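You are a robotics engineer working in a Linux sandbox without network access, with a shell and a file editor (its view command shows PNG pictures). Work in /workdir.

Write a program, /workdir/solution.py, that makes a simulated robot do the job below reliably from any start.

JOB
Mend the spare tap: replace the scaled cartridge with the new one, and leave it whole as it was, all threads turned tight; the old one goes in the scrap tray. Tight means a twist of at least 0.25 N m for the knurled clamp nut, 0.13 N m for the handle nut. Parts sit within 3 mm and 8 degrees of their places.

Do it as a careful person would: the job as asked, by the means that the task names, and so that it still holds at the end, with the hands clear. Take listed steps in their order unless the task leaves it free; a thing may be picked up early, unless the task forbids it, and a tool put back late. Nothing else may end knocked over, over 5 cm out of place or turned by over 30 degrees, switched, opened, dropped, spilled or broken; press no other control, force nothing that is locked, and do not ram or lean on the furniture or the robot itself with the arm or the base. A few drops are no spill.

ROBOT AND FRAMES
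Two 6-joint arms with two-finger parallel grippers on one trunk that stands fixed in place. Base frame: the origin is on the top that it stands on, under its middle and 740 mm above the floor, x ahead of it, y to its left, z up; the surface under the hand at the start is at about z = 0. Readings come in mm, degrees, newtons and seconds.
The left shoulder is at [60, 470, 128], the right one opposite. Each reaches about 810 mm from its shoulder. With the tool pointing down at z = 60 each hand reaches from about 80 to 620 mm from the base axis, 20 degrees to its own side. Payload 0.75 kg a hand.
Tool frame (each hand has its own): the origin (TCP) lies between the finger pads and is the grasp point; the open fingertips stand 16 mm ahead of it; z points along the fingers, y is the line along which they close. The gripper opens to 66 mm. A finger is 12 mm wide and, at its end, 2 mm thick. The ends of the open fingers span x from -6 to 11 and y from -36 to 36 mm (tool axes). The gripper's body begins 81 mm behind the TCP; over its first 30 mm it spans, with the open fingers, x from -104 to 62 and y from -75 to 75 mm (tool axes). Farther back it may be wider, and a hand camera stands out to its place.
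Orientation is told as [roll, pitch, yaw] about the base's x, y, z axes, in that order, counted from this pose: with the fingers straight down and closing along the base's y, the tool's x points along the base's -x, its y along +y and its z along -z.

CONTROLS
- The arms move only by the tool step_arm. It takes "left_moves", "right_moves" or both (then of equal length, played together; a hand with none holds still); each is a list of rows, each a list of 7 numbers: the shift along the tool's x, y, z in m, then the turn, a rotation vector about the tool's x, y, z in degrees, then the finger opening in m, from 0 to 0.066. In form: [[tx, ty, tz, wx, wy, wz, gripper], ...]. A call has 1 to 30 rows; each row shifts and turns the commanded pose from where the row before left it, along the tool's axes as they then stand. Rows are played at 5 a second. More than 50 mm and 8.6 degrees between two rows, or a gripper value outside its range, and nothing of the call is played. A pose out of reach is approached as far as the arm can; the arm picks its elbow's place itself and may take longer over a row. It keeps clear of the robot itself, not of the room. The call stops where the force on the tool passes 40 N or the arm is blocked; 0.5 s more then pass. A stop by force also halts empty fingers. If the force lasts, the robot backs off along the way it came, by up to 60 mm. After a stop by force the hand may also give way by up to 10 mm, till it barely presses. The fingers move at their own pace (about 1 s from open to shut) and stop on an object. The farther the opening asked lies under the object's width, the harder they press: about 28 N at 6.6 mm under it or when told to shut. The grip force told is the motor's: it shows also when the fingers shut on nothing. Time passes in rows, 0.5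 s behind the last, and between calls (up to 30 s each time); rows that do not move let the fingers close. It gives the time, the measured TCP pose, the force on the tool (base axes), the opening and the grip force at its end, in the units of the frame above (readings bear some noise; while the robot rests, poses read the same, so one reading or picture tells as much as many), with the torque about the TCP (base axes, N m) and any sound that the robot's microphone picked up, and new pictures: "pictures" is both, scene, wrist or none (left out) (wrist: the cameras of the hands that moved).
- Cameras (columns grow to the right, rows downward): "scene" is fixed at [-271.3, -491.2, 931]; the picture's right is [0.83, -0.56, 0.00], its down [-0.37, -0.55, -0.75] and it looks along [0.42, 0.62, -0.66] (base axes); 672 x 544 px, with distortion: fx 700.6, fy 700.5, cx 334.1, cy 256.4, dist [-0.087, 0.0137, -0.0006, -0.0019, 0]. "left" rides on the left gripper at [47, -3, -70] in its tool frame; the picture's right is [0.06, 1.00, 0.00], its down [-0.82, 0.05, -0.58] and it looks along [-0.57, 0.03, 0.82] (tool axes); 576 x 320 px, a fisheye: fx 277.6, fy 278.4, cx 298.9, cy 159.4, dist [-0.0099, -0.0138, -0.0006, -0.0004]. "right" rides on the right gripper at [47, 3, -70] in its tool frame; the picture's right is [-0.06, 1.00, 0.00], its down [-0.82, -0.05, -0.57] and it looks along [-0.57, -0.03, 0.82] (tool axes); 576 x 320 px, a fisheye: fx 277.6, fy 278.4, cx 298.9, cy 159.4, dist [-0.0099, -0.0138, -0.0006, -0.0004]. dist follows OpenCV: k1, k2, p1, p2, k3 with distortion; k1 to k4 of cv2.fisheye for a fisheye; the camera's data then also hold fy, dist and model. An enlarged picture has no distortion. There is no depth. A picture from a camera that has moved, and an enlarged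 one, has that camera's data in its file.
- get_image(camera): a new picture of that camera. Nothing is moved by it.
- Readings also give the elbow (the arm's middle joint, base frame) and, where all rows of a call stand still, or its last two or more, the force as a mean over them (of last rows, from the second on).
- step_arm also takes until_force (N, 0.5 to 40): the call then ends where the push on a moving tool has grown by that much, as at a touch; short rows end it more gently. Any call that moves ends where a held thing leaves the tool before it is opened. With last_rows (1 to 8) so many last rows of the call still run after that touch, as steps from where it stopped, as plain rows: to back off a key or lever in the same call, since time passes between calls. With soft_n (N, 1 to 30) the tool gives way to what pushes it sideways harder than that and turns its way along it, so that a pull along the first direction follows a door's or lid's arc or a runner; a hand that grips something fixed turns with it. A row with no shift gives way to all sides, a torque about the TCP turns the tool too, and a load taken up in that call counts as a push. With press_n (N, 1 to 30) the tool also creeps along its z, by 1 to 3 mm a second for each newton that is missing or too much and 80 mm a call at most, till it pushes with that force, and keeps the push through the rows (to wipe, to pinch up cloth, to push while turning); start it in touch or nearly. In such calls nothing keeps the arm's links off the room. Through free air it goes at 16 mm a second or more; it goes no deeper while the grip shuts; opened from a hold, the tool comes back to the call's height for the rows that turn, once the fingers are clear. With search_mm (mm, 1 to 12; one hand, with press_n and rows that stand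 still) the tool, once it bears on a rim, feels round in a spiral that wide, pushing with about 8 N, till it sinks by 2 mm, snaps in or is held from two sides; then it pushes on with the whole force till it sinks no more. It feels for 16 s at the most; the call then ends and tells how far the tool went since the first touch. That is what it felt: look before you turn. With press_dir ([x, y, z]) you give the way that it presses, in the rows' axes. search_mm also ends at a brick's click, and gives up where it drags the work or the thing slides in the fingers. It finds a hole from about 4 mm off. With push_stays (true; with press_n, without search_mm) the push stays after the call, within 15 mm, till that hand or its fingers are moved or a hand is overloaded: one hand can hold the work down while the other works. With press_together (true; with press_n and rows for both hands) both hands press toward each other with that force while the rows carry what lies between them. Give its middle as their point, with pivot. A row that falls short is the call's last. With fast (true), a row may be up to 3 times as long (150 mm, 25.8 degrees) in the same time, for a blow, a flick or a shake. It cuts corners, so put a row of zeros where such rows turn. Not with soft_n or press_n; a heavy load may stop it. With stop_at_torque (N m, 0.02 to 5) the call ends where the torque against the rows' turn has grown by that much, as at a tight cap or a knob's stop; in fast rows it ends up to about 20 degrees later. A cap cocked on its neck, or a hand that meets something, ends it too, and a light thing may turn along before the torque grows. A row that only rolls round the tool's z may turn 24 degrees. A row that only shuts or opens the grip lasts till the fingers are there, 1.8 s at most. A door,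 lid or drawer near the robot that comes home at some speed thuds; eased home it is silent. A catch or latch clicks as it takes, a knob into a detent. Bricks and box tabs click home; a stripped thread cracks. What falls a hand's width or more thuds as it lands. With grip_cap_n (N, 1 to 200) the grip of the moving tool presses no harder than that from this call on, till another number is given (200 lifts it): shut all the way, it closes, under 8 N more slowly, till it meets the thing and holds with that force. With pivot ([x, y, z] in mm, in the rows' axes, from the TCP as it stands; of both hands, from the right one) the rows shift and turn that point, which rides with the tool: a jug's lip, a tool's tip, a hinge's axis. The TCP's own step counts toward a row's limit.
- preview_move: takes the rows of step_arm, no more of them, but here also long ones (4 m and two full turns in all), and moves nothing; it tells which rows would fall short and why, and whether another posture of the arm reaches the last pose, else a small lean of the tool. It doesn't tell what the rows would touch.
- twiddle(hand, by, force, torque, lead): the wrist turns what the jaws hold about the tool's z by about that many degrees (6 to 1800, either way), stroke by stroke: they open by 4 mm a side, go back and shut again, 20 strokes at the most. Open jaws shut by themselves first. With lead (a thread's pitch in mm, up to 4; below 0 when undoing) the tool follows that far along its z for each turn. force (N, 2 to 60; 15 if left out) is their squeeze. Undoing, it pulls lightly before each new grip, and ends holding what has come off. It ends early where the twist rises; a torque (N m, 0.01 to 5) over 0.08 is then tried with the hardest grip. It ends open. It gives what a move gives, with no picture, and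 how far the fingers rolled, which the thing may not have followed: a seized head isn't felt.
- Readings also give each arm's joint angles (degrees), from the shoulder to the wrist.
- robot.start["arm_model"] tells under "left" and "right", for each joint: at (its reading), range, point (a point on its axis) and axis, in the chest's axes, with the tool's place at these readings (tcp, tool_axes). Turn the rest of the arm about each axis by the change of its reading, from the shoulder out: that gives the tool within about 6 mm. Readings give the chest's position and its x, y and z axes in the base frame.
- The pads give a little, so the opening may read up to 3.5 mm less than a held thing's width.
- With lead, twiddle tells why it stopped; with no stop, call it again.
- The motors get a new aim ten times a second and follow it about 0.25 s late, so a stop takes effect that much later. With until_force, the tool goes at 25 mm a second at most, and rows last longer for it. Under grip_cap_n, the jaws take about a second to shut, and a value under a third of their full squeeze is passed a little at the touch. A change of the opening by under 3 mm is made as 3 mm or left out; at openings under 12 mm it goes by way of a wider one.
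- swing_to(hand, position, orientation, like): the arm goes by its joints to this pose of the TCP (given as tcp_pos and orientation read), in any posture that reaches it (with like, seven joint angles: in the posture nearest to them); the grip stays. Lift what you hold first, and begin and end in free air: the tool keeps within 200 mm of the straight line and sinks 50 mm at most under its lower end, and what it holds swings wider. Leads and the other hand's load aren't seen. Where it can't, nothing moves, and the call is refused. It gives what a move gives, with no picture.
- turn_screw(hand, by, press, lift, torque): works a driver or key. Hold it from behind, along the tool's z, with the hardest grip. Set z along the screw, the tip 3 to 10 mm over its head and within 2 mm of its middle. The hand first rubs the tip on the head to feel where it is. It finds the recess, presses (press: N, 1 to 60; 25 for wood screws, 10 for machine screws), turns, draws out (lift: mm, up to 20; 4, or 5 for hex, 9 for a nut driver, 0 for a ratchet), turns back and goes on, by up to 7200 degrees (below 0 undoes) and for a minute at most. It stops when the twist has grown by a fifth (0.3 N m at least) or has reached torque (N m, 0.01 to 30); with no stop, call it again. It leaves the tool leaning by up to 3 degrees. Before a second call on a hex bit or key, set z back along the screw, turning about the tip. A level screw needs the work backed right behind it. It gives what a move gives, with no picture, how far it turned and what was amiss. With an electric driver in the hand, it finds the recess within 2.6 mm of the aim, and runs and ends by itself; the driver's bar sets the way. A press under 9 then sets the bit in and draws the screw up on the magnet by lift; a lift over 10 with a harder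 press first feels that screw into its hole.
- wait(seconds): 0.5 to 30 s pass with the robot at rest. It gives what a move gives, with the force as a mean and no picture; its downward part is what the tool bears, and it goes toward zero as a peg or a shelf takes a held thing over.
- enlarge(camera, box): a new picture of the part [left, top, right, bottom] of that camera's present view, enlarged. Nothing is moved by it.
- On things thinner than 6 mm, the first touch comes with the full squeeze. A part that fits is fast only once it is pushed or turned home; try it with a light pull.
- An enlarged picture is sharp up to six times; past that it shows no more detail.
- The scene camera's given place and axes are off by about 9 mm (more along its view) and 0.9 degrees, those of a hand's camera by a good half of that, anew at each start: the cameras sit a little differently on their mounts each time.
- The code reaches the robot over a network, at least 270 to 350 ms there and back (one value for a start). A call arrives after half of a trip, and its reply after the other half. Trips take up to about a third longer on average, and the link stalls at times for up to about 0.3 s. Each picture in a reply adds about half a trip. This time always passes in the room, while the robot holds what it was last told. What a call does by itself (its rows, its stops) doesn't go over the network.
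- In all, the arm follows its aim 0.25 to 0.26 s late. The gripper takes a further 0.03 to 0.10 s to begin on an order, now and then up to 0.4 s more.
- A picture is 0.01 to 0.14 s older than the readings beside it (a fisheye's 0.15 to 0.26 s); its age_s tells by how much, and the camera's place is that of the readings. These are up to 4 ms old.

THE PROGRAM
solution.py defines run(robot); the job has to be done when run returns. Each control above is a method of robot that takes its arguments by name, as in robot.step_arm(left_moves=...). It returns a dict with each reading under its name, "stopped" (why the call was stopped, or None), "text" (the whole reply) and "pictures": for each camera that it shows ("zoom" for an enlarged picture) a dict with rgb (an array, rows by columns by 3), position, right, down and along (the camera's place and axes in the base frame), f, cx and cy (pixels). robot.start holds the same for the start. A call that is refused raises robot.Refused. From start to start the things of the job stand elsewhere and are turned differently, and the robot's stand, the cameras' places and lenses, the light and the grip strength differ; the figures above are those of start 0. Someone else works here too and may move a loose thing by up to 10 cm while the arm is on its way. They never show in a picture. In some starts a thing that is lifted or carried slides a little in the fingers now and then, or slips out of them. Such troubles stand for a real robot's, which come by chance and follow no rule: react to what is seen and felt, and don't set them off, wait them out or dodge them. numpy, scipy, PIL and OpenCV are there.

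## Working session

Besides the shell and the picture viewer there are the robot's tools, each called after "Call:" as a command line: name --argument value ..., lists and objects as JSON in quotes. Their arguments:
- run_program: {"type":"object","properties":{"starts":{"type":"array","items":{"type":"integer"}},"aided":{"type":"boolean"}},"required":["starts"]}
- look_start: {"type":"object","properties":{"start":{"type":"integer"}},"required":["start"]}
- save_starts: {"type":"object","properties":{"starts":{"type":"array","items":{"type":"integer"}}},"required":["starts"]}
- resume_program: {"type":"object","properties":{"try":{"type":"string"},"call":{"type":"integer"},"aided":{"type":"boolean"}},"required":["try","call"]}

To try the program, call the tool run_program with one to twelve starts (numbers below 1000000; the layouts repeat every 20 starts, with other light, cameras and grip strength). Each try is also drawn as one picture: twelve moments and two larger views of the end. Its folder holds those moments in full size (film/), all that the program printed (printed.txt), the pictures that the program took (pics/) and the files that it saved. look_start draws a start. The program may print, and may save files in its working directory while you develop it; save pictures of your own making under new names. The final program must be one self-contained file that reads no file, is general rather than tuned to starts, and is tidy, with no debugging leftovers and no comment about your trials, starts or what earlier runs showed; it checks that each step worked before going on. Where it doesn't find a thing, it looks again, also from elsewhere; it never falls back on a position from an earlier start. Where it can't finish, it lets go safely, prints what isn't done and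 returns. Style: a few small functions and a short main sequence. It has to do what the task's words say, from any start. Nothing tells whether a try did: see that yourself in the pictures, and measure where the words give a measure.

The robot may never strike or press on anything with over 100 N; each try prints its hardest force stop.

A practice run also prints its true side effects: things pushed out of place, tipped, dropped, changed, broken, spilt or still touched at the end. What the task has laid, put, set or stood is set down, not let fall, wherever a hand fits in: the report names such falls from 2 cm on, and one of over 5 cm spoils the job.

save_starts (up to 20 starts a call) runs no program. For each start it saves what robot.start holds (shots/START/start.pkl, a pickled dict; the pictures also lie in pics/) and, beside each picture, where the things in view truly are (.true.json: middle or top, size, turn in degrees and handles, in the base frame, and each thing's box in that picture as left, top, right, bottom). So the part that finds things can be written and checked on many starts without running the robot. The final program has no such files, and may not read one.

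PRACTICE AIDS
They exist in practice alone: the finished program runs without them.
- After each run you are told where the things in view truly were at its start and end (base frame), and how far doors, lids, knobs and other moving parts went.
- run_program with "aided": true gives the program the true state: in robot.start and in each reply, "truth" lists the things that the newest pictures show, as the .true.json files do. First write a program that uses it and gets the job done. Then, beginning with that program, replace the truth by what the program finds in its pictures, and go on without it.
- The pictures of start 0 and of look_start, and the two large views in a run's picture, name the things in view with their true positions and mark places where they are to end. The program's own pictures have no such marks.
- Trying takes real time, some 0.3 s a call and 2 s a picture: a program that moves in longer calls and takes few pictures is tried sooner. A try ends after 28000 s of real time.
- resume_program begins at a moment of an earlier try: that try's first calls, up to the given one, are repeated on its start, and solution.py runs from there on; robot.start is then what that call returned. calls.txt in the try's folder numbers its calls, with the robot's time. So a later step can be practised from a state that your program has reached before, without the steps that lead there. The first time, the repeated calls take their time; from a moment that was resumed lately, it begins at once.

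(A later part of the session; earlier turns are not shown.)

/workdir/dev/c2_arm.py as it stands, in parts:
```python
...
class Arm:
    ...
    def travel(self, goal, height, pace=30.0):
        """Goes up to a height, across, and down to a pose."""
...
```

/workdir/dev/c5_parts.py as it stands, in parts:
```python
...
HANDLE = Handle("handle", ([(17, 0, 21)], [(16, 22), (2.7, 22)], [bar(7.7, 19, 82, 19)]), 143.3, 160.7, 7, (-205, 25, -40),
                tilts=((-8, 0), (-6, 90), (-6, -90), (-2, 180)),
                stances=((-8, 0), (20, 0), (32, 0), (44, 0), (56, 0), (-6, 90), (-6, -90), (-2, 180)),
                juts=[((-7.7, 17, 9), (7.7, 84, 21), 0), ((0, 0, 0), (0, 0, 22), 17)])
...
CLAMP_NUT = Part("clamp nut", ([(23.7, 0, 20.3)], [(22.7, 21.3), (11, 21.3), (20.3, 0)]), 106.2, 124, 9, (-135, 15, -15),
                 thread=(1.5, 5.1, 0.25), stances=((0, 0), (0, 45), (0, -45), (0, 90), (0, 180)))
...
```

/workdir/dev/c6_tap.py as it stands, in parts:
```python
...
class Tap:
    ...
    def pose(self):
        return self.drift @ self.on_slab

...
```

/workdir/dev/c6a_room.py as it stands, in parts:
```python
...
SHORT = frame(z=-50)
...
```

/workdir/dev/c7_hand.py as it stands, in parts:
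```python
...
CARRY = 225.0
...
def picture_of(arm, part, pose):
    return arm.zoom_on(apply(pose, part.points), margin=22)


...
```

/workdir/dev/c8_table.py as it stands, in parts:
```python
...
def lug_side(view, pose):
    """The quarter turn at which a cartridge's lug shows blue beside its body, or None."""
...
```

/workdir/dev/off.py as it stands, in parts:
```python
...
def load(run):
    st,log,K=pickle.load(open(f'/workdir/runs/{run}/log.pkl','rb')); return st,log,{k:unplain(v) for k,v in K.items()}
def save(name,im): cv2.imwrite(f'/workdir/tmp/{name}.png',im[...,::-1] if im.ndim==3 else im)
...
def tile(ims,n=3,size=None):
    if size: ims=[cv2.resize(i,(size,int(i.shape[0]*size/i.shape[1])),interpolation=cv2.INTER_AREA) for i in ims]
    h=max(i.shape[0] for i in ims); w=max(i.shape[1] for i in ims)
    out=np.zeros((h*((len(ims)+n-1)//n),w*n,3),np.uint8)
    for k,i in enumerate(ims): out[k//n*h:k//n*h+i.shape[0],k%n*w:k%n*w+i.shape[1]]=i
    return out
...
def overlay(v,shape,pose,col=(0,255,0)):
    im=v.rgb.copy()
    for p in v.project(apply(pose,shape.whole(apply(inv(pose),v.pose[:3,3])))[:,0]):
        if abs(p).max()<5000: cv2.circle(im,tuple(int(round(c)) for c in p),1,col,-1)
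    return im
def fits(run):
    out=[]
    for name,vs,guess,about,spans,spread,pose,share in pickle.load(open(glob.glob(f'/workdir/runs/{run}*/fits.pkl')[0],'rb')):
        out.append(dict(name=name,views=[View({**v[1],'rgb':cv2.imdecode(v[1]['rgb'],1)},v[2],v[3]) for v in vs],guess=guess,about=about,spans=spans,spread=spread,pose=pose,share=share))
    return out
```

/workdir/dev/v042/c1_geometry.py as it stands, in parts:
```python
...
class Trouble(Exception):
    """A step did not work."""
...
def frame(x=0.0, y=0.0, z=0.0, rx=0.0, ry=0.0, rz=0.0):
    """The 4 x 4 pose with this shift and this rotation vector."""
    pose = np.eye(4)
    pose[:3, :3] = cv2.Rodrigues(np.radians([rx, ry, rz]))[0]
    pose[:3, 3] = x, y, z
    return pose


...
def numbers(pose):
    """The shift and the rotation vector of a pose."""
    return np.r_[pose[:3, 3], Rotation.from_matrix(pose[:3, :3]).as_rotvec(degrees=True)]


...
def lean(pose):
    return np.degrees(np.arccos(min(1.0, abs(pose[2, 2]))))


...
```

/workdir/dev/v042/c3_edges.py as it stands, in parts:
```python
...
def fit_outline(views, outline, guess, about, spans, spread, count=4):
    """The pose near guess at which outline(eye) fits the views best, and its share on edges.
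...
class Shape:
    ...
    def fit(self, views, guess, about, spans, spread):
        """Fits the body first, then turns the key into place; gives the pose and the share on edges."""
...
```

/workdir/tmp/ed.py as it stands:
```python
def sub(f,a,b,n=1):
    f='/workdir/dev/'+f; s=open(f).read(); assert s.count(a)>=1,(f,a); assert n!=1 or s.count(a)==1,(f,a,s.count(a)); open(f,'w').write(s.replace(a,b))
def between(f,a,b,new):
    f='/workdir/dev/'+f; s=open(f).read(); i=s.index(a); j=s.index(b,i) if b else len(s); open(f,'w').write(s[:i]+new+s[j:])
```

View /workdir/tmp/a.png

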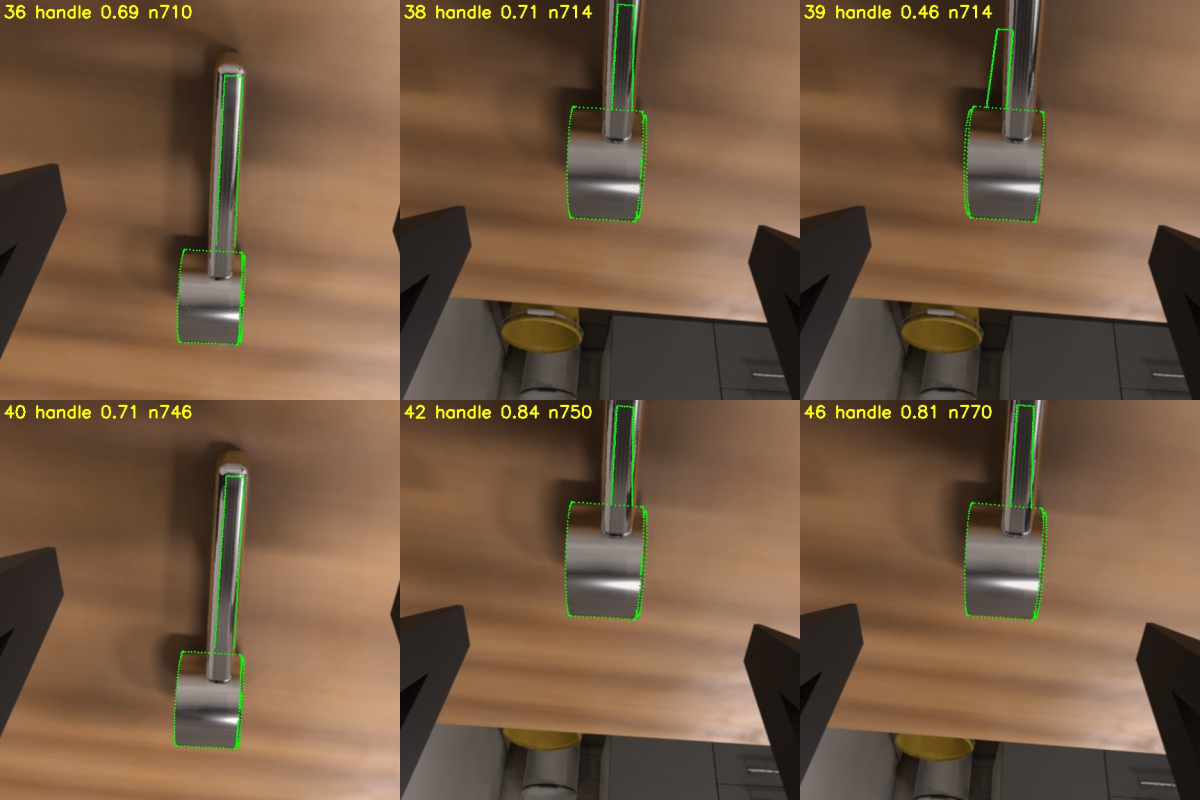

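```bash
cd /workdir; cat dev/c3_edges.py; sed -n 1,123p dev/c1_geometry.py | grep -E "^def |^class |^[A-Z]+ =" 
```

```text
# ---------------------------------------------------------------- fitting outlines to pictures

def polyline(corners, spacing=0.7):
    """Short pieces (first point, second point) along a chain of corners."""
    pieces = []
    for a, b in zip(np.array(corners, float)[:-1], np.array(corners, float)[1:]):
        count = int(norm(b - a) / spacing) + 1
        points = a + (b - a) * (np.arange(count)[:, None] + 0.5) / count
        pieces.append(np.stack([points, points + (b - a) / norm(b - a) * 0.05], axis=1))
    return np.concatenate(pieces)


def circle(radius, z):
    angles = np.linspace(0, 2 * np.pi, int(5 * radius) + 10, endpoint=False)[:, None] + [0, 0.002]
    return np.dstack([radius * np.cos(angles), radius * np.sin(angles), np.full(angles.shape, float(z))])


def sample(image, pixels):
    pixels = pixels.astype(np.float32)
    return cv2.remap(image, pixels[..., 0], pixels[..., 1], cv2.INTER_LINEAR, borderMode=cv2.BORDER_REPLICATE)


def across(view, pieces):
    """Where pieces of an outline lie in a picture, their normals there, and which of them are in it."""
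    ends = view.project(pieces)
    pixels, along = ends[..., 0, :], ends[..., 1, :] - ends[..., 0, :]
    normals = along[..., ::-1] * [1, -1] / (norm(along, axis=-1, keepdims=True) + 1e-9)
    return pixels, normals, ((pixels > 3) & (pixels < np.array(view.rgb.shape[1::-1]) - 4)).all(axis=-1)


def tones(view):
    if not hasattr(view, "tones"):
        view.tones = cv2.GaussianBlur(np.log(view.rgb.astype(np.float32) + 12), (0, 0), 1.0)
    return view.tones


def warmth(view):
    return cv2.GaussianBlur(tones(view)[..., 0] - tones(view)[..., 2], (0, 0), 1.5)


def nearest_edges(view, pieces, reach):
    """For each piece, the strongest edge within reach pixels: its place, its normal and a weight from 0 to 1."""
    pixels, normals, inside = across(view, pieces)
    steps = np.arange(-reach - 1, reach + 1.1, 0.5)
    line = pixels[:, None] + steps[:, None] * normals[:, None]
    side = normals[:, None, ::-1] * [1, -1]
    profile = sum(sample(tones(view), line + shift * side) for shift in (-1.5, 0, 1.5)) / 3
    slope = norm(profile[:, 2:] - profile[:, :-2], axis=2)
    left, mid, right = slope[:, :-2], slope[:, 1:-1], slope[:, 2:]
    peak = (mid >= left) & (mid > right)
    best = (np.minimum(mid, 0.15) * peak * np.exp(-0.5 * (steps[2:-2] / (0.7 * reach)) ** 2)).argmax(axis=1)
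    left, mid, right, peak = (a[np.arange(len(best)), best] for a in (left, mid, right, peak))
    shift = steps[2:-2][best] + np.clip(0.25 * (right - left) / (2 * mid - left - right + 1e-9), -0.5, 0.5)
    return pixels + shift[:, None] * normals, normals, inside * peak * np.clip((mid - 0.012) / 0.05, 0, 1)


def fit_edges(views, outlines, about, guess, spread):
    """Moves each view's outline, given in the frame about, onto edges; gives the six numbers and the share on edges."""
    guess = found = np.array(guess, float)
    prior = np.diag(np.array(spread, float) ** -2)

    def misses(values):
        return np.concatenate([((view.project(apply(about @ frame(*values), outline[:, 0])) - pixels) * normals).sum(axis=1)
                               for view, outline, (pixels, normals, _) in zip(views, outlines, edges)])
    scale = views[0].scale(about)
    close = max(1.2, 0.25 * scale)
    for reach in np.geomspace(np.clip(1.6 * scale, 3, 14), 2 * close, 4).round():
        edges = [nearest_edges(view, apply(about @ frame(*found), outline), reach) for view, outline in zip(views, outlines)]
        weights = np.concatenate([edge[2] for edge in edges])
        for _ in range(4):
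            miss = misses(found)
            slopes = np.array([(misses(found + step) - miss) / 0.02 for step in 0.02 * np.eye(6)]).T
            trust = weights / (1 + (miss / (0.3 * reach)) ** 2) ** 2 / 8
            found = found - np.linalg.solve(slopes.T @ (trust[:, None] * slopes) + prior,
                                            slopes.T @ (trust * miss) + prior @ (found - guess))
    return found, np.mean(weights * (abs(misses(found)) < close))


def best_guesses(views, outlines, about, spans, count):
    """Tries a grid of six numbers within spans; gives the few, well apart, whose outlines run best along edges."""
    step = max(1.0, 2.2 / views[0].scale(about))
    steps = step * np.r_[1, 1, 1, [np.degrees(1 / norm(outlines[0], axis=2).max())] * 3]
    ranges = [np.arange(-(span // size), span // size + 1) * size for span, size in zip(spans, steps)]
    grid = np.stack(np.meshgrid(*ranges), axis=-1).reshape(-1, 6)
    scores = np.zeros(len(grid))
    for view, outline in zip(views, outlines):
        gx, gy = cv2.Sobel(tones(view), -1, 1, 0) / 8, cv2.Sobel(tones(view), -1, 0, 1) / 8
        xx, yy, xy = (gx * gx).sum(axis=2), (gy * gy).sum(axis=2), (gx * gy).sum(axis=2)
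        field = np.dstack([xx - yy, 2 * xy]) / (xx + yy + 0.015 ** 2)[..., None]
        field = cv2.GaussianBlur(field, (0, 0), 0.3 * step * view.scale(about))
        outline = outline[::len(outline) // 120 + 1]
        for chunk in np.array_split(np.arange(len(grid)), len(grid) // 2000 + 1):
            turns = Rotation.from_rotvec(grid[chunk, 3:], degrees=True).as_matrix()
            pieces = np.einsum("gij,pej->gpei", turns, outline) + grid[chunk, None, None, :3]
            pixels, normals, inside = across(view, apply(about, pieces))
            along = sample(field, pixels) * np.dstack([normals[..., 0] ** 2 - normals[..., 1] ** 2, 2 * normals.prod(axis=2)])
            scores[chunk] += (along.sum(axis=2) * inside).mean(axis=1)
    best = []
    while len(best) < count and scores.max() > -np.inf:
        best.append(grid[scores.argmax()])
        scores[(abs(grid - best[-1]) < 2.5 * steps).all(axis=1)] = -np.inf
    return best


def fit_outline(views, outline, guess, about, spans, spread, count=4):
    """The pose near guess at which outline(eye) fits the views best, and its share on edges.

    The search reaches as far as spans along and round the axes of the frame about; spread tells how free each is.
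    """
    outlines = [apply(inv(about) @ guess, outline(apply(inv(guess), view.pose[:3, 3]))) for view in views]
    starts = [np.zeros(6)] + (best_guesses(views, outlines, about, spans, count) if any(spans) else [])
    fits = [fit_edges(views, outlines, about, start, spread) for start in starts]
    found, share = max(fits, key=lambda fit: fit[1] + 0.03 * (fit is fits[0]))
    return about @ frame(*found) @ inv(about) @ guess, share


class Shape:
    """A turned shape: barrels (radius, foot, top), further rims (radius, z), and the lines of a key that points to +y."""

    def __init__(self, barrels, rims, key=()):
        self.barrels, self.rims, self.key = barrels, rims, key
        self.radius, self.height = barrels[0][0], max(z for _, z in rims)

    def seen(self, pieces, eye):
        """The pieces that no barrel hides from the point eye."""
        points, rays = pieces[:, 0].T, (eye - pieces[:, 0]).T + 1e-9
        nearest = -(points[:2] * rays[:2]).sum(axis=0) / (rays[:2] ** 2).sum(axis=0)
        hidden = np.zeros(len(pieces), bool)
        for radius, foot, top in self.barrels:
            enters, leaves = np.sort(([[foot + 0.2], [top - 0.2]] - points[2]) / rays[2], axis=0).clip(0, 1)
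            hidden |= (enters < leaves) & (norm(points[:2] + nearest.clip(enters, leaves) * rays[:2], axis=0) < radius - 0.15)
        return pieces[~hidden]

    def round(self, eye):
        """The round part of the outline, as seen from the point eye."""
        pieces = [circle(*rim) for rim in self.rims]
        for radius, foot, top in self.barrels:
            pieces += [circle(radius, foot), circle(radius, top)]
            if norm(eye[:2]) > 1.5 * radius:
                for side in (-1, 1):
                    x, y = radius * direction(bearing(eye) + side * np.degrees(np.arccos(radius / norm(eye[:2]))))
                    pieces.append(polyline([(x, y, foot), (x, y, top)], 1.3))
        return self.seen(np.concatenate(pieces), eye)

    def keyed(self, _):
        return np.concatenate([polyline(chain) for chain in self.key])

    def whole(self, eye):
        return np.concatenate([self.round(eye), self.seen(self.keyed(eye), eye)]) if self.key else self.round(eye)

    def fit(self, views, guess, about, spans, spread):
        """Fits the body first, then turns the key into place; gives the pose and the share on edges."""
        body = self.round if spans[5] > 20 else self.whole
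        pose, share = fit_outline(views, body, guess, about, [*spans[:5], 0], [*spread[:5], 0.01])
        if self.key and spans[5]:
            axis = pose @ frame(z=self.barrels[0][2])
            pose, _ = fit_outline(views, self.keyed, pose, axis, [0] * 5 + [spans[5]], [0.01] * 5 + [10])
            pose, share = fit_outline(views, self.whole, pose, pose @ inv(guess) @ about, [0] * 6, spread)
        return pose, share
class Trouble(Exception):
DOWN = np.diag([-1.0, 1.0, -1.0, 1.0])
def frame(x=0.0, y=0.0, z=0.0, rx=0.0, ry=0.0, rz=0.0):
def raised(pose, height):
def numbers(pose):
def difference(pose, other):
def from_axes(axes, origin):
def apply(pose, points):
def bearing(vector):
def direction(angle):
def heading(pose):
def lean(pose):
def wrap(angle, period=360.0):
def hanging(x, y, z, yaw=0.0, pitch=0.0):
class View:
def meet_level(camera, sights, z):
```

```bash
cd /workdir; cat dev/e13.py dev/e12.py dev/e16.py; cat tmp/b2.py; sed -n 1,70p dev/c1_geometry.py
```

```text
def main(robot):
    traces(); force_drops(robot,lambda *a:0,{})
    a=Arm(robot); tap=find_tap(a)
    rng=np.random.default_rng(int(abs(robot.start['left_tcp_pos'][0]*10+robot.start['left_tcp_pos'][2]*1000)))
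    sd=set_down
    def set_down2(a,tap,part,pose):
        old,part.pose=part.pose,pose; believed(tap,part,'aim'); part.pose=old
        sd(a,tap,part,pose); rel_truth(a,tap,part,'set')
    globals()['set_down']=set_down2
    def fetch(a,tap,part):
        if tap.bears(part): take_off(a,tap,part,part.grasp)
        else: pick_up(a,tap,part,part.grasp)
    for part in COVERS:
      if part not in (HANDLE,CLAMP_NUT):
        if not attempt(remove,a,tap,part): break
        continue
      n0=robot.n
      for k in range(4):
        if not attempt(fetch,a,tap,part):
            print('RESULT',k,False); release(a,part); a.grip(OPEN); break
        print('RESULT',k,True,'n',robot.n)
        if k==3 or robot.n>n0+500: park(a,tap,part); break
        s=rng.uniform(0,1); x,y=np.array(part.spot[:2])*s+rng.normal(0,12,2)
        a.travel(a.within_reach(tap.pose@hanging(x,y,CARRY,90-40*s)),CARRY); print('DROP at',round(x),round(y),'n',robot.n)
        release(a,part); a.grip(OPEN); robot.wait(seconds=4); rel_truth(a,tap,part,'fell'); keep_state(a,tap,'drop%s%d'%(part.name[0],k))
        try: part.pose=search(a,tap,part)
        except Trouble as e: print('Mishap',e)
      if part is HANDLE and part.pose[2,3]>80: break
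    print('DONE')
def run(robot): dev_run(robot,main)

def main(robot):
    traces(); budget={}
    force_drops(robot,lambda part,pose,shift: 0.6 if norm(shift[:2])>25 else 0.2 if pose[2,3]+max(0,shift[2])>200 else 0.05,budget)
    a=Arm(robot); tap=find_tap(a)
    def lay(a,tap,part):
        if not tap.bears(part): pick_up(a,tap,part,part.grasp); put_on(a,tap,part)
        withdraw(a,215-a.pose[2,3])
    attempt(remove,a,tap,HANDLE_NUT)
    for part in COVERS[1:]:
        ok=True
        for k in range({HANDLE:2,CLAMP_NUT:2}.get(part,0)):
            for step in (remove,lay):
                budget[part]=1
                ok=ok and attempt(step,a,tap,part); print('RESULT',part.name,step.__name__,ok)
        budget[part]=0
        if not ok:
            try: empty_hand(a,tap,part)
            except Trouble as e: print('Mishap',e); release(a,part); a.grip(OPEN)
        if part is not CLAMP_NUT and not attempt(remove,a,tap,part): break
    print('DONE')
def run(robot): dev_run(robot,main)
def main(robot):
    traces(); a,tap=restore(robot,'042_start47','droph0'); G['t0']=np.array([*tap.pose[:2,3],0]); part=HANDLE
    t=[t for t in robot.get_image(camera='scene')['truth'] if 'body' in t['name']][0]; G['t0']=np.array([t['centre'][0],t['centre'][1]-40,0])
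    rel_truth(a,tap,part,'start')
    part.pose=search(a,tap,part); believed(tap,part,'found')
    gl=Arm.glide
    def glide(s,goal,pace=30.,rest=1):
        gl(s,goal,pace,rest)
        if pace==5: state(s,'glide',tap.pose)
    Arm.glide=glide
    for k in range(2):
        tool,shift=way_out(a,tap,part); print('DROP drag',shift[:3,3],lean(tool))
        drag(a,tap,part); believed(tap,part,'dragged'); rel_truth(a,tap,part,'dragged')
    pick_up(a,tap,part,part.grasp); park(a,tap,part); rel_truth(a,tap,part,'parked')
    tool,shift=way_out(a,tap,part); print('DROP drag',shift[:3,3],lean(tool))
    drag(a,tap,part); believed(tap,part,'dragged'); rel_truth(a,tap,part,'dragged')
    print('DONE')
def run(robot): dev_run(robot,main)
__name__='x'; exec(open('tmp/b1.py').read())
name,N,seed=sys.argv[1],int(sys.argv[2]),int(sys.argv[3]); part=globals()[name]; rng=np.random.default_rng(seed)
def solve(tap):
    steps=[]
    for _ in range(6):
        w=way_up(a,tap,part,part.grasp)
        if w is None:
            try: tool,shift=way_out(a,tap,part)
            except Trouble: return steps+['FAIL']
            part.pose=shift@part.pose; steps.append('DRAG%d/%d'%(bearing(shift[:2,3]),lean(tool)))
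            if tap.off_slab(part.pose[:3,3])>0 and part.pose[2,3]>32 and (part.pose@part.middle)[2,3]>38: part.pose=raised(part.pose,-33)
            continue
        pose,grasp,good=w
        r=room(tap,part,pose,grasp); tight='!' if r<1 else ''
        if good: return steps+['take'+tight]
        g=part.carried(pose,grasp); place=resting_place(a,tap,part,g); tight+='h'*(g is not grasp)+'/%d'%lean(place@g)
        steps.append('L%d%s>%d(%d,%d)'%(lean(pose@grasp),tight,np.degrees(np.arccos(place[2,2].clip(-1,1))),*(inv(tap.pose)@place@part.middle)[:2,3].round()))
        if not any(np.isclose(place[2,2],r[2,2],atol=.02) for r in part.rests):
            rest=part.rests[0]
            place=frame(*(place@part.middle)[:2,3],rz=heading(place))@rest
        part.pose=place
    return steps+['LOOP']
C=collections.Counter(); n=0
while n<N:
    s=rng.integers(20); tap=setup(s,COVERS.index(part)); k=rng.integers(len(part.rests))
    xy=rng.normal([-40,0],[80,80]); p=tap.pose@frame(*xy,rz=rng.uniform(0,360))@part.rests[k]
    c=apply(p,[0,15,11] if part is HANDLE else part.middle[:3,3]); on=tap.off_slab(c)<-3
    if on: p=raised(p,SLAB_TOP)
    B=obstacles(tap,part)[1:]
    if gaps(apply(raised(p,.5),part.points),B).min()<=0 or xy[0]>100: continue
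    n+=1; part.pose=p; t=time.time(); out=solve(tap); C[(int(k),bool(on),out[-1][:4])]+=1
    print(s,'rest',k,'slab' if on else '    ',rel(tap,part,p),' '.join(out),'%.0fs'%(time.time()-t),flush=True)
print(sorted(C.items()))
import contextlib
import functools
import itertools

import cv2
import numpy as np
from numpy.linalg import inv, norm
from scipy.optimize import least_squares
from scipy.spatial.transform import Rotation


class Trouble(Exception):
    """A step did not work."""


# ---------------------------------------------------------------- geometry (mm, degrees)

DOWN = np.diag([-1.0, 1.0, -1.0, 1.0])


def frame(x=0.0, y=0.0, z=0.0, rx=0.0, ry=0.0, rz=0.0):
    """The 4 x 4 pose with this shift and this rotation vector."""
    pose = np.eye(4)
    pose[:3, :3] = cv2.Rodrigues(np.radians([rx, ry, rz]))[0]
    pose[:3, 3] = x, y, z
    return pose


def raised(pose, height):
    return frame(z=height) @ pose


def numbers(pose):
    """The shift and the rotation vector of a pose."""
    return np.r_[pose[:3, 3], Rotation.from_matrix(pose[:3, :3]).as_rotvec(degrees=True)]


def difference(pose, other):
    """The shift and the rotation vector that lead from the other pose to this one, in the base's axes."""
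    return np.r_[pose[:3, 3] - other[:3, 3], numbers(pose @ inv(other))[3:]]


def from_axes(axes, origin):
    pose = np.eye(4)
    pose[:3, :3] = Rotation.from_matrix(np.array(axes, float).T).as_matrix()
    pose[:3, 3] = origin
    return pose


def apply(pose, points):
    return np.asarray(points, float) @ pose[:3, :3].T + pose[:3, 3]


def bearing(vector):
    return np.degrees(np.arctan2(vector[1], vector[0]))


def direction(angle):
    return np.array([np.cos(np.radians(angle)), np.sin(np.radians(angle))])


def heading(pose):
    return wrap(bearing(pose[:2, 1]) - 90)


def lean(pose):
    return np.degrees(np.arccos(min(1.0, abs(pose[2, 2]))))


def wrap(angle, period=360.0):
```

```bash
cd /workdir; L=$(grep -n "# 155" runs/048_start67/out.txt | cut -d: -f1); sed -n "$((L-3)),\$p" runs/048_start67/out.txt | grep -vE "^STATE|roll|sight" | cut -c1-170 | head -80
```

```text
 close_on -> None n 151 t 305
 loosen -> True n 153 t 307
  # 155 step_arm ['stopped in row 4 (left hand): the held thing left the tool; the commanded pose is now the measured one']
 take_off RAISES Trouble('the arm was stopped (stopped in row 4 (left hand): the held thing left the tool; the commanded pose is now the measured one)') n 155
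Mishap: the arm was stopped (stopped in row 4 (left hand): the held thing left the tool; the commanded pose is now the measured one).
TROUBLE n 155 p [ -0.61   0.46 217.74] tilt [ 0.19 -0.23] yaw 90.1 F [ 1.8 -2.2  1.8] M [0.06 0.04 0.  ] w 0.0 dz 0.00
empty_hand handle -> False n 159 t 317
   fit 5 handle off [-0.17  0.1   0.32 -0.08 -0.04  1.45] share 0.24
 seen_on_tap handle -> None n 162 t 318
 recognise handle [307.1  163.73 128.86   0.     0.     0.  ] (., .) (., .) -> ([297.74 133.14 178.3  -51.8   14.14 -31.6 ], 0.29) n 169 t 335
 recognise handle [237.41 197.24   0.     0.     0.     0.  ] (., .) (., .) -> ([268.55 263.76  37.19  -9.46  -9.31 158.04], 0.48) n 183 t 370
search handle -> [268.55 263.76  37.19  -9.46  -9.31 158.04] n 183 t 370
 close_on -> None n 195 t 400
  # 196 step_arm ['heard: pop']
 loosen -> True n 197 t 403
take_off -> None n 199 t 408
   fit 6 dome cover off [-1.28 -0.02  0.84  0.16 -0.3  -0.  ] share 0.91
 inspect dome cover -> True n 202 t 415
 sink -> -0.72 n 210 t 426
set_down -> None n 214 t 432
 close_on -> None n 224 t 450
 loosen -> True n 229 t 456
take_off -> None n 231 t 461
   fit 7 stop ring off [-0.21  0.02  0.7   0.19 -0.53 -0.  ] share 0.78
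 inspect stop ring -> False n 234 t 467
 sink -> -0.02 n 240 t 476
set_down -> None n 244 t 482
 close_on -> None n 253 t 503
 close_on -> None n 259 t 518
 close_on -> None n 269 t 538
 close_on -> None n 281 t 561
 loosen -> True n 287 t 572
take_off -> None n 289 t 577
   fit 8 clamp nut off [ 0.05 -0.04 -1.71 -0.08 -0.07 -0.  ] share 0.94
 inspect clamp nut -> True n 292 t 582
 sink -> 0.57 n 302 t 596
set_down -> None n 306 t 602
 close_on -> None n 325 t 634
 loosen -> True n 330 t 640
take_off -> None n 332 t 646
tray_place -> [405.82 -15.4    4.     0.     0.     0.  ] n 335 t 649
   fit 9 old cartridge off [ 0.09  0.06  1.25 -1.67 -2.41 -2.81] share 0.57
 inspect old cartridge -> True n 339 t 656
 sink -> -1.97 n 357 t 680
set_down -> None n 361 t 686
 tray_place -> [410.71 -22.43   4.     0.     0.     0.  ] n 364 t 692
find_tray -> None n 364 t 692
   fit 10 new cartridge off [-1.19 -1.74 -1.52 -0.3  -0.15 -2.23] share 0.73
  lug_side -> 0 n 367 t 697
 find_lug new cartridge -> True n 367 t 697
 way_up -> ([247.48 -26.15  -1.32  -0.09  -0.4  -98.53], [  0.     0.    51.5  127.28 127.28   0.  ], True) n 367 t 697
  fit 11 new cartridge off [ 0.15 -0.4   0.01  0.38  0.62 -0.2 ] share 0.79
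 close_on -> None n 382 t 724
 lift new cartridge [  0.     0.    51.5  127.28 127.28   0.  ] -> None n 383 t 725
pick_up -> None n 383 t 725
   fit 12 new cartridge off [ 0.22  0.01  2.95 -0.1   0.64  5.06] share 0.61
 inspect new cartridge -> True n 387 t 734
   fit 13 new cartridge off [ 0.11 -0.02 -0.31 -0.05 -0.47  0.11] share 0.69
 inspect new cartridge -> False n 390 t 738
 sink -> -0.07 n 408 t 762
   fit 14 new cartridge off [ 0.07 -0.02 -0.07  0.15  0.78 -0.38] share 0.67
 inspect new cartridge -> True n 409 t 762
put_on new cartridge -> None n 411 t 765
  fit 15 new cartridge off [ -0.11  -0.24 -10.94   0.44   0.12   3.25] share 0.58
seen_on_tap new cartridge -> [306.67 148.45  92.57   0.55   0.17   3.21] n 418 t 779
 way_up -> ([173.11 161.15  -1.07   0.25   0.05 -15.48], [   0.      0.     25.    127.28 -127.28   -0.  ], True) n 418 t 779
  fit 16 clamp nut off [-0.38 -0.32  0.7   0.21 -0.09 -0.  ] share 0.91
  fit 17 clamp nut off [-0.37 -0.29 -0.44  0.18 -0.07 -0.  ] share 0.62
 close_on -> None n 439 t 810
 lift clamp nut [   0.      0.     25.    127.28 -127.28   -0.  ] -> None n 440 t 812
pick_up -> None n 440 t 812
   fit 18 clamp nut off [-0.09 -0.06 -0.03 -0.    0.16 -0.  ] share 0.95
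 inspect clamp nut -> False n 444 t 818
   fit 19 clamp nut off [ 0.    0.01 -0.   -0.02  0.01 -0.  ] share 0.95
 inspect clamp nut -> False n 451 t 827
   fit 20 clamp nut off [ 0.03 -0.02 -0.11  0.13  0.06 -0.  ] share 0.91
 inspect clamp nut -> False n 460 t 839
 sink -> -0.25 n 473 t 856
   fit 21 clamp nut off [-0.22  0.02  0.07 -0.19 -0.52  0.  ] share 0.83
 inspect clamp nut -> False n 474 t 856
```

```bash
cd /workdir; L=$(grep -n "stop ring is not in" runs/048_start67/out.txt | head -1| cut -d: -f1); sed -n "$((L-8)),\$p" runs/048_start67/out.txt | grep -vE "^STATE|roll|sight" | cut -c1-150 | head -64
```

```text
screw_on clamp nut 3 -> None n 530 t 958
  fit 22 clamp nut off [-0.39  0.15 -7.29  0.01 -0.18  0.  ] share 0.85
seen_on_tap clamp nut -> [306.54 149.11 106.59   0.2   -0.2   -0.04] n 537 t 970
 way_up -> ([289.47 395.84  -0.12   0.2   -0.12 -90.06], [   0.      0.     19.5   127.28 -127.28   -0.  ], True) n 537 t 970
  fit 23 stop ring off [-0.22 -0.36  0.61  0.11 -0.12 -0.  ] share 0.81
  close_on RAISES Trouble('the stop ring is not in the fingers') n 546
 pick_up RAISES Trouble('the stop ring is not in the fingers') n 546
Mishap: the stop ring is not in the fingers.
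TROUBLE n 546 p [-18.89 246.79  18.96] tilt [-0.12 -0.37] yaw -0.4 F [ 2.  -0.9  3. ] M [ 0.05  0.13 -0.05] w 0.0 dz -1.38
empty_hand stop ring -> False n 550 t 997
 recognise stop ring [288.34 396.07   0.     0.     0.     0.  ] (., .) (., .) -> ([281.49 373.88  -0.13  -0.     0.01   0.  ], 0.03) n 556 t 1006
 recognise stop ring [270.09 289.81   0.     0.     0.     0.  ] (., .) (., .) -> ([272.45 281.22  -0.05  -0.04   0.    -0.01], 0.21) n 564 t 1027
 recognise stop ring [348.66 512.58   0.     0.     0.     0.  ] (., .) (., .) -> ([332.05 494.24  -0.1   -0.05  -0.04   0.03], 0.11) n 571 t 1038
 recognise stop ring [244.28 365.81   0.     0.     0.     0.  ] (., .) (., .) -> ([244.37 370.69   1.68  -0.82  -0.11   0.19], 0.63) n 580 t 1056
search stop ring -> [244.37 370.69   1.68  -0.82  -0.11   0.19] n 580 t 1056
 way_up -> ([244.37 370.69   1.68  -0.82   0.21  45.19], [   0.      0.     19.5   127.28 -127.28   -0.  ], True) n 580 t 1056
  fit 24 stop ring off [-0.37  1.18 -1.3   0.82  0.33 -0.  ] share 0.81
 close_on -> None n 601 t 1095
 lift stop ring [   0.      0.     19.5   127.28 -127.28   -0.  ] -> None n 602 t 1097
pick_up -> None n 602 t 1097
   fit 25 stop ring off [-0.15 -0.01  1.07  0.24 -0.17 -0.  ] share 0.80
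 inspect stop ring -> False n 606 t 1105
   fit 26 stop ring off [-0.01  0.01  0.07  0.06 -0.04 -0.  ] share 0.81
 inspect stop ring -> False n 610 t 1109
   fit 27 stop ring off [ 0.01 -0.   -0.06 -0.05  0.1   0.  ] share 0.80
 inspect stop ring -> False n 615 t 1115
 sink -> -0.80 n 625 t 1129
   fit 28 stop ring off [-0.06  0.02  0.11  0.01 -0.21 -0.  ] share 0.85
 inspect stop ring -> False n 626 t 1129
put_on stop ring -> None n 628 t 1132
  fit 29 stop ring off [ 0.4  -0.27 -6.68  0.39  0.18 -0.  ] share 0.89
seen_on_tap stop ring -> [307.24 148.48 126.47   0.53   0.06  -0.07] n 633 t 1137
 way_up -> ([357.43 479.48  -0.01   0.46  -0.08 -90.12], [   0.      0.     42.    127.28 -127.28   -0.  ], True) n 633 t 1137
  fit 30 dome cover off [ 0.3  -0.26  0.36 -0.17  0.13  0.  ] share 0.84
 close_on -> None n 650 t 1164
 lift dome cover [   0.      0.     42.    127.28 -127.28   -0.  ] -> None n 651 t 1166
pick_up -> None n 651 t 1166
   fit 31 dome cover off [-0.26 -0.    1.12  0.06 -0.04  0.  ] share 0.94
 inspect dome cover -> False n 654 t 1174
   fit 32 dome cover off [-0.    0.   -0.01 -0.01 -0.01 -0.  ] share 0.92
 inspect dome cover -> False n 663 t 1184
   fit 33 dome cover off [ 0.    0.   -0.01 -0.02  0.06  0.  ] share 0.92
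 inspect dome cover -> False n 667 t 1190
 sink -> 32.47 n 671 t 1196
   fit 34 dome cover off [-0.08  0.   -0.17 -0.11 -1.84  0.  ] share 0.90
 inspect dome cover -> True n 672 t 1196
 stir 1 -> None n 673 t 1202
 sink -> 1.92 n 689 t 1221
   fit 35 dome cover off [ 0.15  0.04 -0.16 -0.19 -0.55 -0.  ] share 0.87
 inspect dome cover -> False n 690 t 1221
put_on dome cover -> None n 692 t 1225
  # 712 step_arm ['heard: snap']
 sink -> -0.06 n 712 t 1251
press_home dome cover -> None n 712 t 1251
  fit 36 dome cover off [ -0.16   0.84 -17.31   0.07  -0.1    0.  ] share 0.79
seen_on_tap dome cover -> [307.02 149.89  91.21   0.26  -0.09  -0.09] n 717 t 1256
 way_up -> None n 717 t 1256
  sink -> 1.40 n 729 t 1279
   recognise handle [210.45 232.72   0.     0.     0.     0.  ] (., .) (., .) -> ([262.55 262.59  35.56  12.3   -5.68 157.34], 0.44) n 739 t 1295
   recognise handle [269.18 279.58   0.     0.     0.     0.  ] (., .) (., .) -> ([266.91 265.71  34.88   0.4  -11.81 157.84], 0.42) n 748 t 1326
   recognise handle [259.32 256.24   0.     0.     0.     0.  ] (., .) (., .) -> ([267.21 263.19  34.94  -1.76  -9.58 159.03], 0.63) n 756 t 1355
  search handle -> [267.21 263.19  34.94  -1.76  -9.58 159.03] n 756 t 1355
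 drag handle -> None n 756 t 1355
 way_up -> None n 756 t 1355
```

```bash
cd /workdir; L=$(grep -n "way_up -> None n 756" runs/048_start67/out.txt | head -1| cut -d: -f1); sed -n "$((L)),\$p" runs/048_start67/out.txt | grep -vE "^STATE|roll|sight" | cut -c1-150 | head -32; python3 - <<'E'
exec(open('/workdir/dev/off.py').read())
st,log,K=load('048_start67')
R=K['recognise']
ims=[]
for k in (1,6,8):
    name,T,place,wide,close=R[k]
    ims+=[c.rgb for c in close]
save('a',tile(ims,3,400))
E
```

```text
 way_up -> None n 756 t 1355
  sink -> 0.51 n 767 t 1387
   recognise handle [210.33 231.77   0.     0.     0.     0.  ] (., .) (., .) -> ([263.7  256.2   36.88  -8.63  -5.98 140.35], 0.47) n 777 t 1405
   recognise handle [265.74 275.71   0.     0.     0.     0.  ] (., .) (., .) -> ([265.46 260.41  36.77  -7.95 -21.76 141.44], 0.46) n 786 t 1436
   recognise handle [224.09 215.74   0.     0.     0.     0.  ] (., .) (., .) -> ([264.02 258.53  39.74  -8.25 -16.79 142.54], 0.49) n 794 t 1459
  search handle -> [264.02 258.53  39.74  -8.25 -16.79 142.54] n 794 t 1459
 drag handle -> None n 794 t 1459
 way_up -> ([264.02 258.53  39.74  -8.25 -16.79 142.54], [ -0.    75.62  29.56 113.44 113.44 -25.15], False) n 794 t 1459
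  fit 37 handle off [-3.08 -3.79 -1.02 -0.93  1.33 -0.64] share 0.61
  fit 38 handle off [-2.84 -5.27 -0.03  0.59  0.13  0.  ] share 0.32
 close_on -> None n 808 t 1496
 lift handle [ -0.    75.62  29.56 113.44 113.44 -25.15] -> None n 809 t 1498
    fit 39 handle off [-2.64 -0.12  6.07 -1.52 -0.8   0.5 ] share 0.85
  inspect handle -> True n 814 t 1515
  sink -> 0.27 n 822 t 1526
 set_down -> None n 826 t 1533
 way_up -> ([ 81.29 146.64   1.    -7.65   2.69 -39.74], [   0.      0.     23.    127.28 -127.28   -0.  ], True) n 826 t 1533
  fit 40 handle off [ 0.53  0.9  -0.29  0.57 -0.46 -0.45] share 0.81
  fit 41 handle off [-0.13  1.26 -0.65  1.05 -0.37  0.9 ] share 0.49
 close_on -> None n 841 t 1562
 lift handle [   0.      0.     23.    127.28 -127.28   -0.  ] -> None n 842 t 1564
pick_up -> None n 842 t 1564
   fit 42 handle off [-0.31 -0.    0.92 -0.1   0.4   1.25] share 0.76
 inspect handle -> False n 846 t 1572
   fit 43 handle off [ 0.01 -0.   -0.01  0.02  0.06  0.03] share 0.73
 inspect handle -> False n 858 t 1586
   fit 44 handle off [-0.02 -0.01  0.03  0.08  0.02 -0.13] share 0.76
 inspect handle -> False n 873 t 1605
 sink -> -0.20 n 886 t 1623
   fit 45 handle off [ 0.   -0.03 -0.03  0.13  0.05 -0.71] share 0.81
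 inspect handle -> False n 887 t 1623
put_on handle -> None n 889 t 1627
```

View /workdir/tmp/a.png

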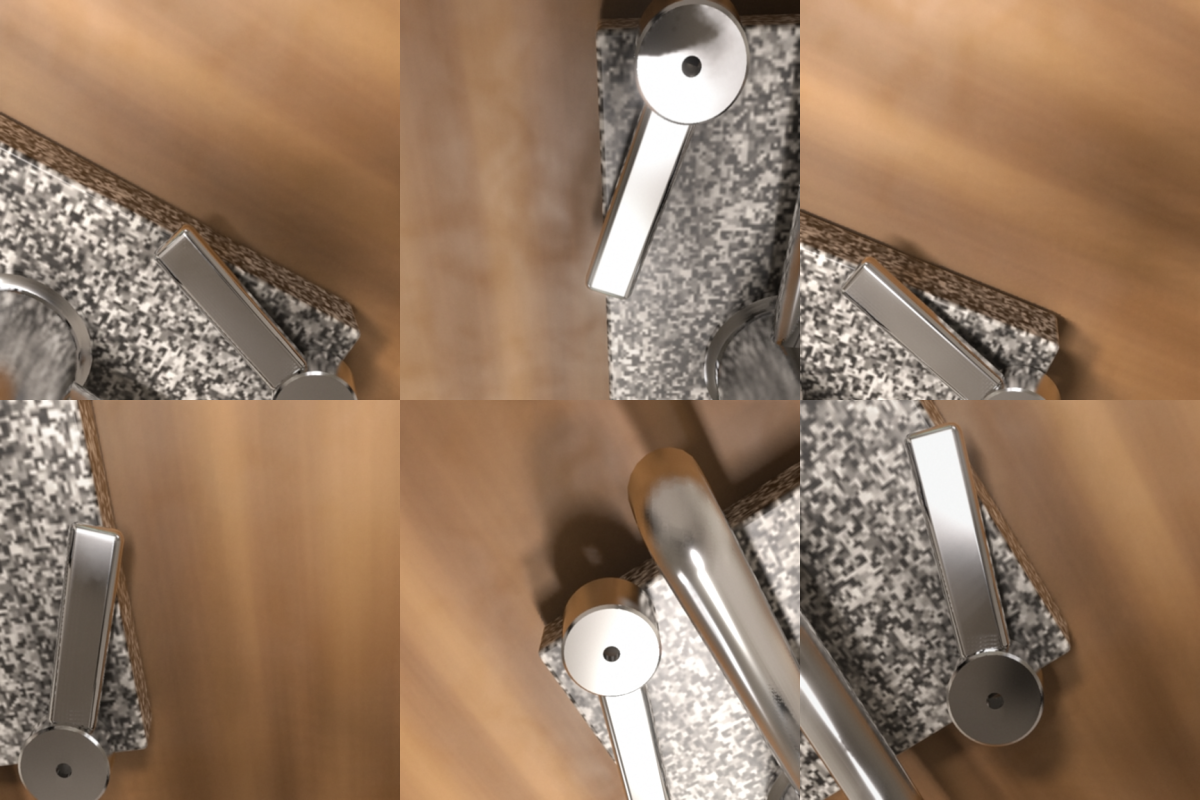

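```bash
cd /workdir; mkdir -p dev/v048; cp dev/c[0-9]*_*.py dev/v048/; cat > tmp/p1.py <<'E'
exec(open('tmp/ed.py').read())
between('c8_table.py','def hover(','def lug_side(','''def measured(part, view, guess, span):
    """The pose near a guess at which a resting part fits a view, and its share on edges."""
    about, spread = frame(*(guess @ part.middle)[:3, 3]), [3, 3, 1, 1, 1, 5]
    if part is HANDLE and lean(guess) > 45:
        return fit_outline([view], part.whole, guess, about, [span, span, 0, 0, 0, 8], spread)
    return part.fit([view], guess, about, [span, span, 0, 0, 0, 45], spread)


def hover(arm, part, pose, grasp):
    """Holds the open hand short of a grasp and measures the part anew; gives the view."""
    arm.travel(pose @ grasp @ SHORT, CARRY)
    view = picture_of(arm, part, pose)
    for span in (6, 20):
        (found, share), *others = (measured(part, view, guess, span) for guess in [pose] + [pose @ part.over] * (part in (HANDLE, CLAMP_NUT)))
        found, share = max([(found, share), *(fit for fit in others if fit[1] > share + 0.08)], key=lambda fit: fit[1])
        if share > (0.45 if pose[2, 2] > 0.95 else 0.28):
            part.pose = found
            return view
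    raise Trouble(f"the {part.name} is not where it was")


''')
E
python3 tmp/p1.py; cat > tmp/t1.py <<'E'
exec(open('/workdir/dev/off.py').read())
F=fits('048_start66'); ims=[]
for k in (36,37,40,41,44,45,48,49,52,53,56,57):
    f=F[k]; p,s=measured(HANDLE,f['views'][0],f['guess'],6); a=frame(*(f['guess']@HANDLE.middle)[:3,3])
    print(k,numbers(inv(a)@p@inv(f['guess'])@a),'%.2f'%s,'mid',(p@HANDLE.middle)[:3,3],'lever slope %.1f'%np.degrees(np.arcsin(p[2,1])),'zup %.2f'%p[2,2])
    if k<46: ims.append(overlay(f['views'][0],HANDLE,p))
save('a',tile(ims,3,400))
E
rm -f tmp/a.png; python3 tmp/t1.py
```

```text
36 [ 1.69 -0.1  -0.54 -0.02 -0.57  0.7 ] 0.56 mid [ 46.41 228.5   15.57] lever slope -3.9 zup -0.00
37 [ 0.49  0.04 -0.08  0.08 -0.06 -0.67] 0.36 mid [ 45.22 228.64  16.03] lever slope -4.4 zup 0.01
40 [ 0.1  -0.57 -0.09 -0.39 -0.03  0.82] 0.60 mid [ 86.38 225.19  13.33] lever slope -4.0 zup 0.01
41 [ 0.29 -0.1   0.14 -0.08  0.07 -0.4 ] 0.50 mid [ 86.58 225.67  13.56] lever slope -4.1 zup -0.00
44 [ 0.65  0.04 -0.37  0.17 -0.19  0.89] 0.52 mid [ 87.44 225.89  13.69] lever slope -5.7 zup -0.02
45 [ 0.68 -0.99 -0.32  0.32 -0.32  0.82] 0.62 mid [ 87.47 224.87  13.74] lever slope -5.6 zup 0.01
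48 [ 0.08 -0.1   0.11  0.03  0.07  1.08] 0.35 mid [130.11 223.86  12.94] lever slope -5.7 zup -0.02
49 [ 0.01 -0.99 -0.08  0.    0.01  1.31] 0.42 mid [130.04 222.97  12.75] lever slope -5.7 zup 0.02
52 [-0.05 -0.17  0.18  0.12  0.11  1.17] 0.33 mid [129.96 223.93  12.32] lever slope -6.1 zup -0.02
53 [ 0.01 -1.13  0.14  0.05  0.13  1.3 ] 0.44 mid [130.01 222.96  12.28] lever slope -6.1 zup 0.02
56 [-0.11 -0.18 -0.44  0.13 -0.21  0.37] 0.38 mid [130.47 223.13  14.49] lever slope -4.7 zup -0.01
57 [ 0.01 -0.27 -0.42 -0.09 -0.24 -1.23] 0.35 mid [130.58 223.04  14.51] lever slope -4.7 zup 0.00
```

View /workdir/tmp/a.png

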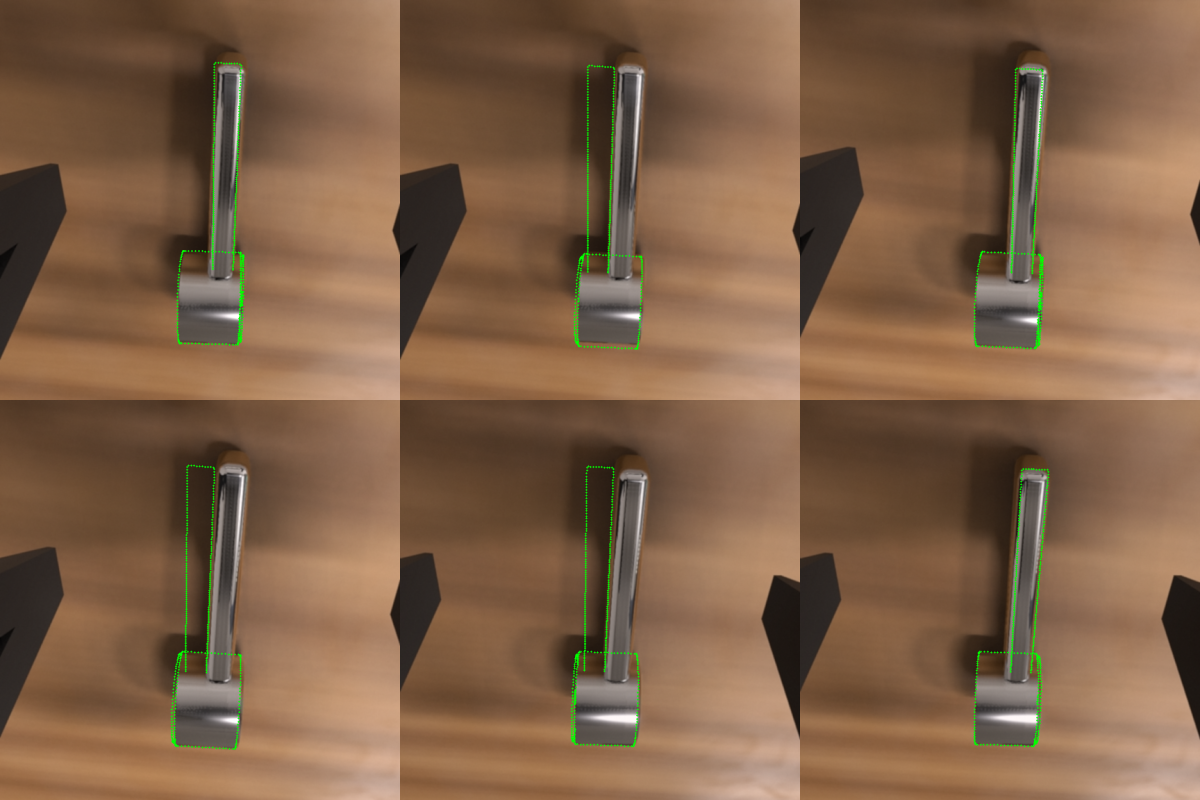

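```bash
cd /workdir; cat tmp/u10.py; ls -la tmp/*.pkl; ls runs | sed 's/_start.*//' | uniq -c | tail -16; for r in 042 043 044 045; do grep -h "^RESULT\|^TRUTH fell" runs/${r}_*/out.txt | cut -c1-70 | paste -s -d' ' | cut -c1-900; done
```

```text
exec(open('/workdir/dev/off.py').read())
import pickle,time
S=pickle.load(open('tmp/hs.pkl','rb'))
TAPS={}
def tapof(run,T):
    if run not in TAPS:
        s=pickle.load(open(f'runs/{run}/state_cal.pkl','rb')); tap=Tap.__new__(Tap); tap.slab=Slab.__new__(Slab); tap.slab.__dict__.update(s['slab'])
        V=[View(*v[1:]) for v in s['tap'][2]]; sp=tap.slab.points(list(tap.slab.patches))
        tap.grey=np.median([sample(warmth(v),v.project(sp[None])) for v in V[5:7]+V[8:9]]); tap.drift=np.eye(4); TAPS[run]=tap; print(run,'grey',tap.grey)
    tap=TAPS[run]; tap.on_slab=T
    for p in PARTS: p.pose=None
    for p in (DOME,OLD): p.pose=T@frame(z=p.seat)
    return tap
def show(T,pose):
    if pose is None: return None
    p=inv(T)@pose; return '%s %s'%((p@HANDLE.middle)[:3,3].round(),Rotation.from_matrix(p[:3,:3]).as_euler('ZXY',degrees=True).round())
_sh=shine; LAST=[0]
def shine(*a):
    r=_sh(*a); LAST[0]=r.max(); return r
if __name__=='__main__':
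  ks=[int(a) for a in sys.argv[1:]] or list(S)
  for k in ks:
    s=S[k]; tap=tapof(s[0],s[3]); t=time.time()
    pose,share=recognise(tap,HANDLE,s[4],[View(*v) for v in s[5]],[View(*v) for v in s[6]])
    print(k,(inv(s[3])@s[4])[:2,3].round(),'R%.0f'%LAST[0],'%.2f'%share,show(s[3],pose),'%.0fs'%(time.time()-t),flush=True)
-rw-r--r-- 1 agent agent        358 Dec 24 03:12 tmp/cal0.pkl
-rw-r--r-- 1 agent agent        358 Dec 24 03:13 tmp/cal1.pkl
-rw-r--r-- 1 agent agent        358 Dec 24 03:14 tmp/cal2.pkl
-rw-r--r-- 1 agent agent  125528171 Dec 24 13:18 tmp/hs.pkl
-rw-r--r-- 1 agent agent       3122 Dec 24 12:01 tmp/layouts.pkl
-rw-r--r-- 1 agent agent 1346664160 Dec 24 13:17 tmp/samples.pkl
-rw-r--r-- 1 agent agent   28024482 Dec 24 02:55 tmp/sfm_005_start0.pkl
-rw-r--r-- 1 agent agent   28024353 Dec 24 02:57 tmp/sfm_005_start1.pkl
-rw-r--r-- 1 agent agent   28024460 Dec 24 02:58 tmp/sfm_005_start2.pkl
-rw-r--r-- 1 agent agent  110788353 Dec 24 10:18 tmp/surveys.pkl
     12 032
      4 033
      4 034
     12 035
      4 036
      6 037
      1 038
      1 039
      1 040
      6 041
      6 042
      1 043
      1 044
      1 045
     12 046
     12 048
RESULT 0 True n 135 TRUTH fell handle [-158.   13.    9.] tilt 8 yaw 178.0 RESULT 1 True n 164 TRUTH fell handle [-172.  124.   10.] tilt 177 yaw -80.0 RESULT 2 False RESULT 0 True n 471 TRUTH fell clamp nut [-138.    9.   11.] tilt 0 yaw -43.0 RESULT 1 True n 502 TRUTH fell clamp nut [-61.  -5.  44.] tilt 0 yaw -63.0 RESULT 2 True n 560 TRUTH fell clamp nut [-94.  -7.  11.] tilt 0 yaw 122.0 RESULT 3 True n 621 RESULT 0 True n 129 TRUTH fell handle [-133.   57.    9.] tilt 8 yaw -102.0 RESULT 1 True n 167 TRUTH fell handle [-120.   81.    9.] tilt 8 yaw 147.0 RESULT 2 True n 214 TRUTH fell handle [-135.  -36.   14.] tilt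 90 yaw 163.0 RESULT 3 False RESULT 0 True n 130 TRUTH fell handle [-168.   20.    9.] tilt 8 yaw 180.0 RESULT 1 True n 156 TRUTH fell handle [-51.  33.  42.] tilt 8 yaw 176.0 RESULT 2 True n 225 TRUTH fell handle [-144.   30.    9.] tilt 8 yaw 172.0 RESULT 3 True n 246 R
```

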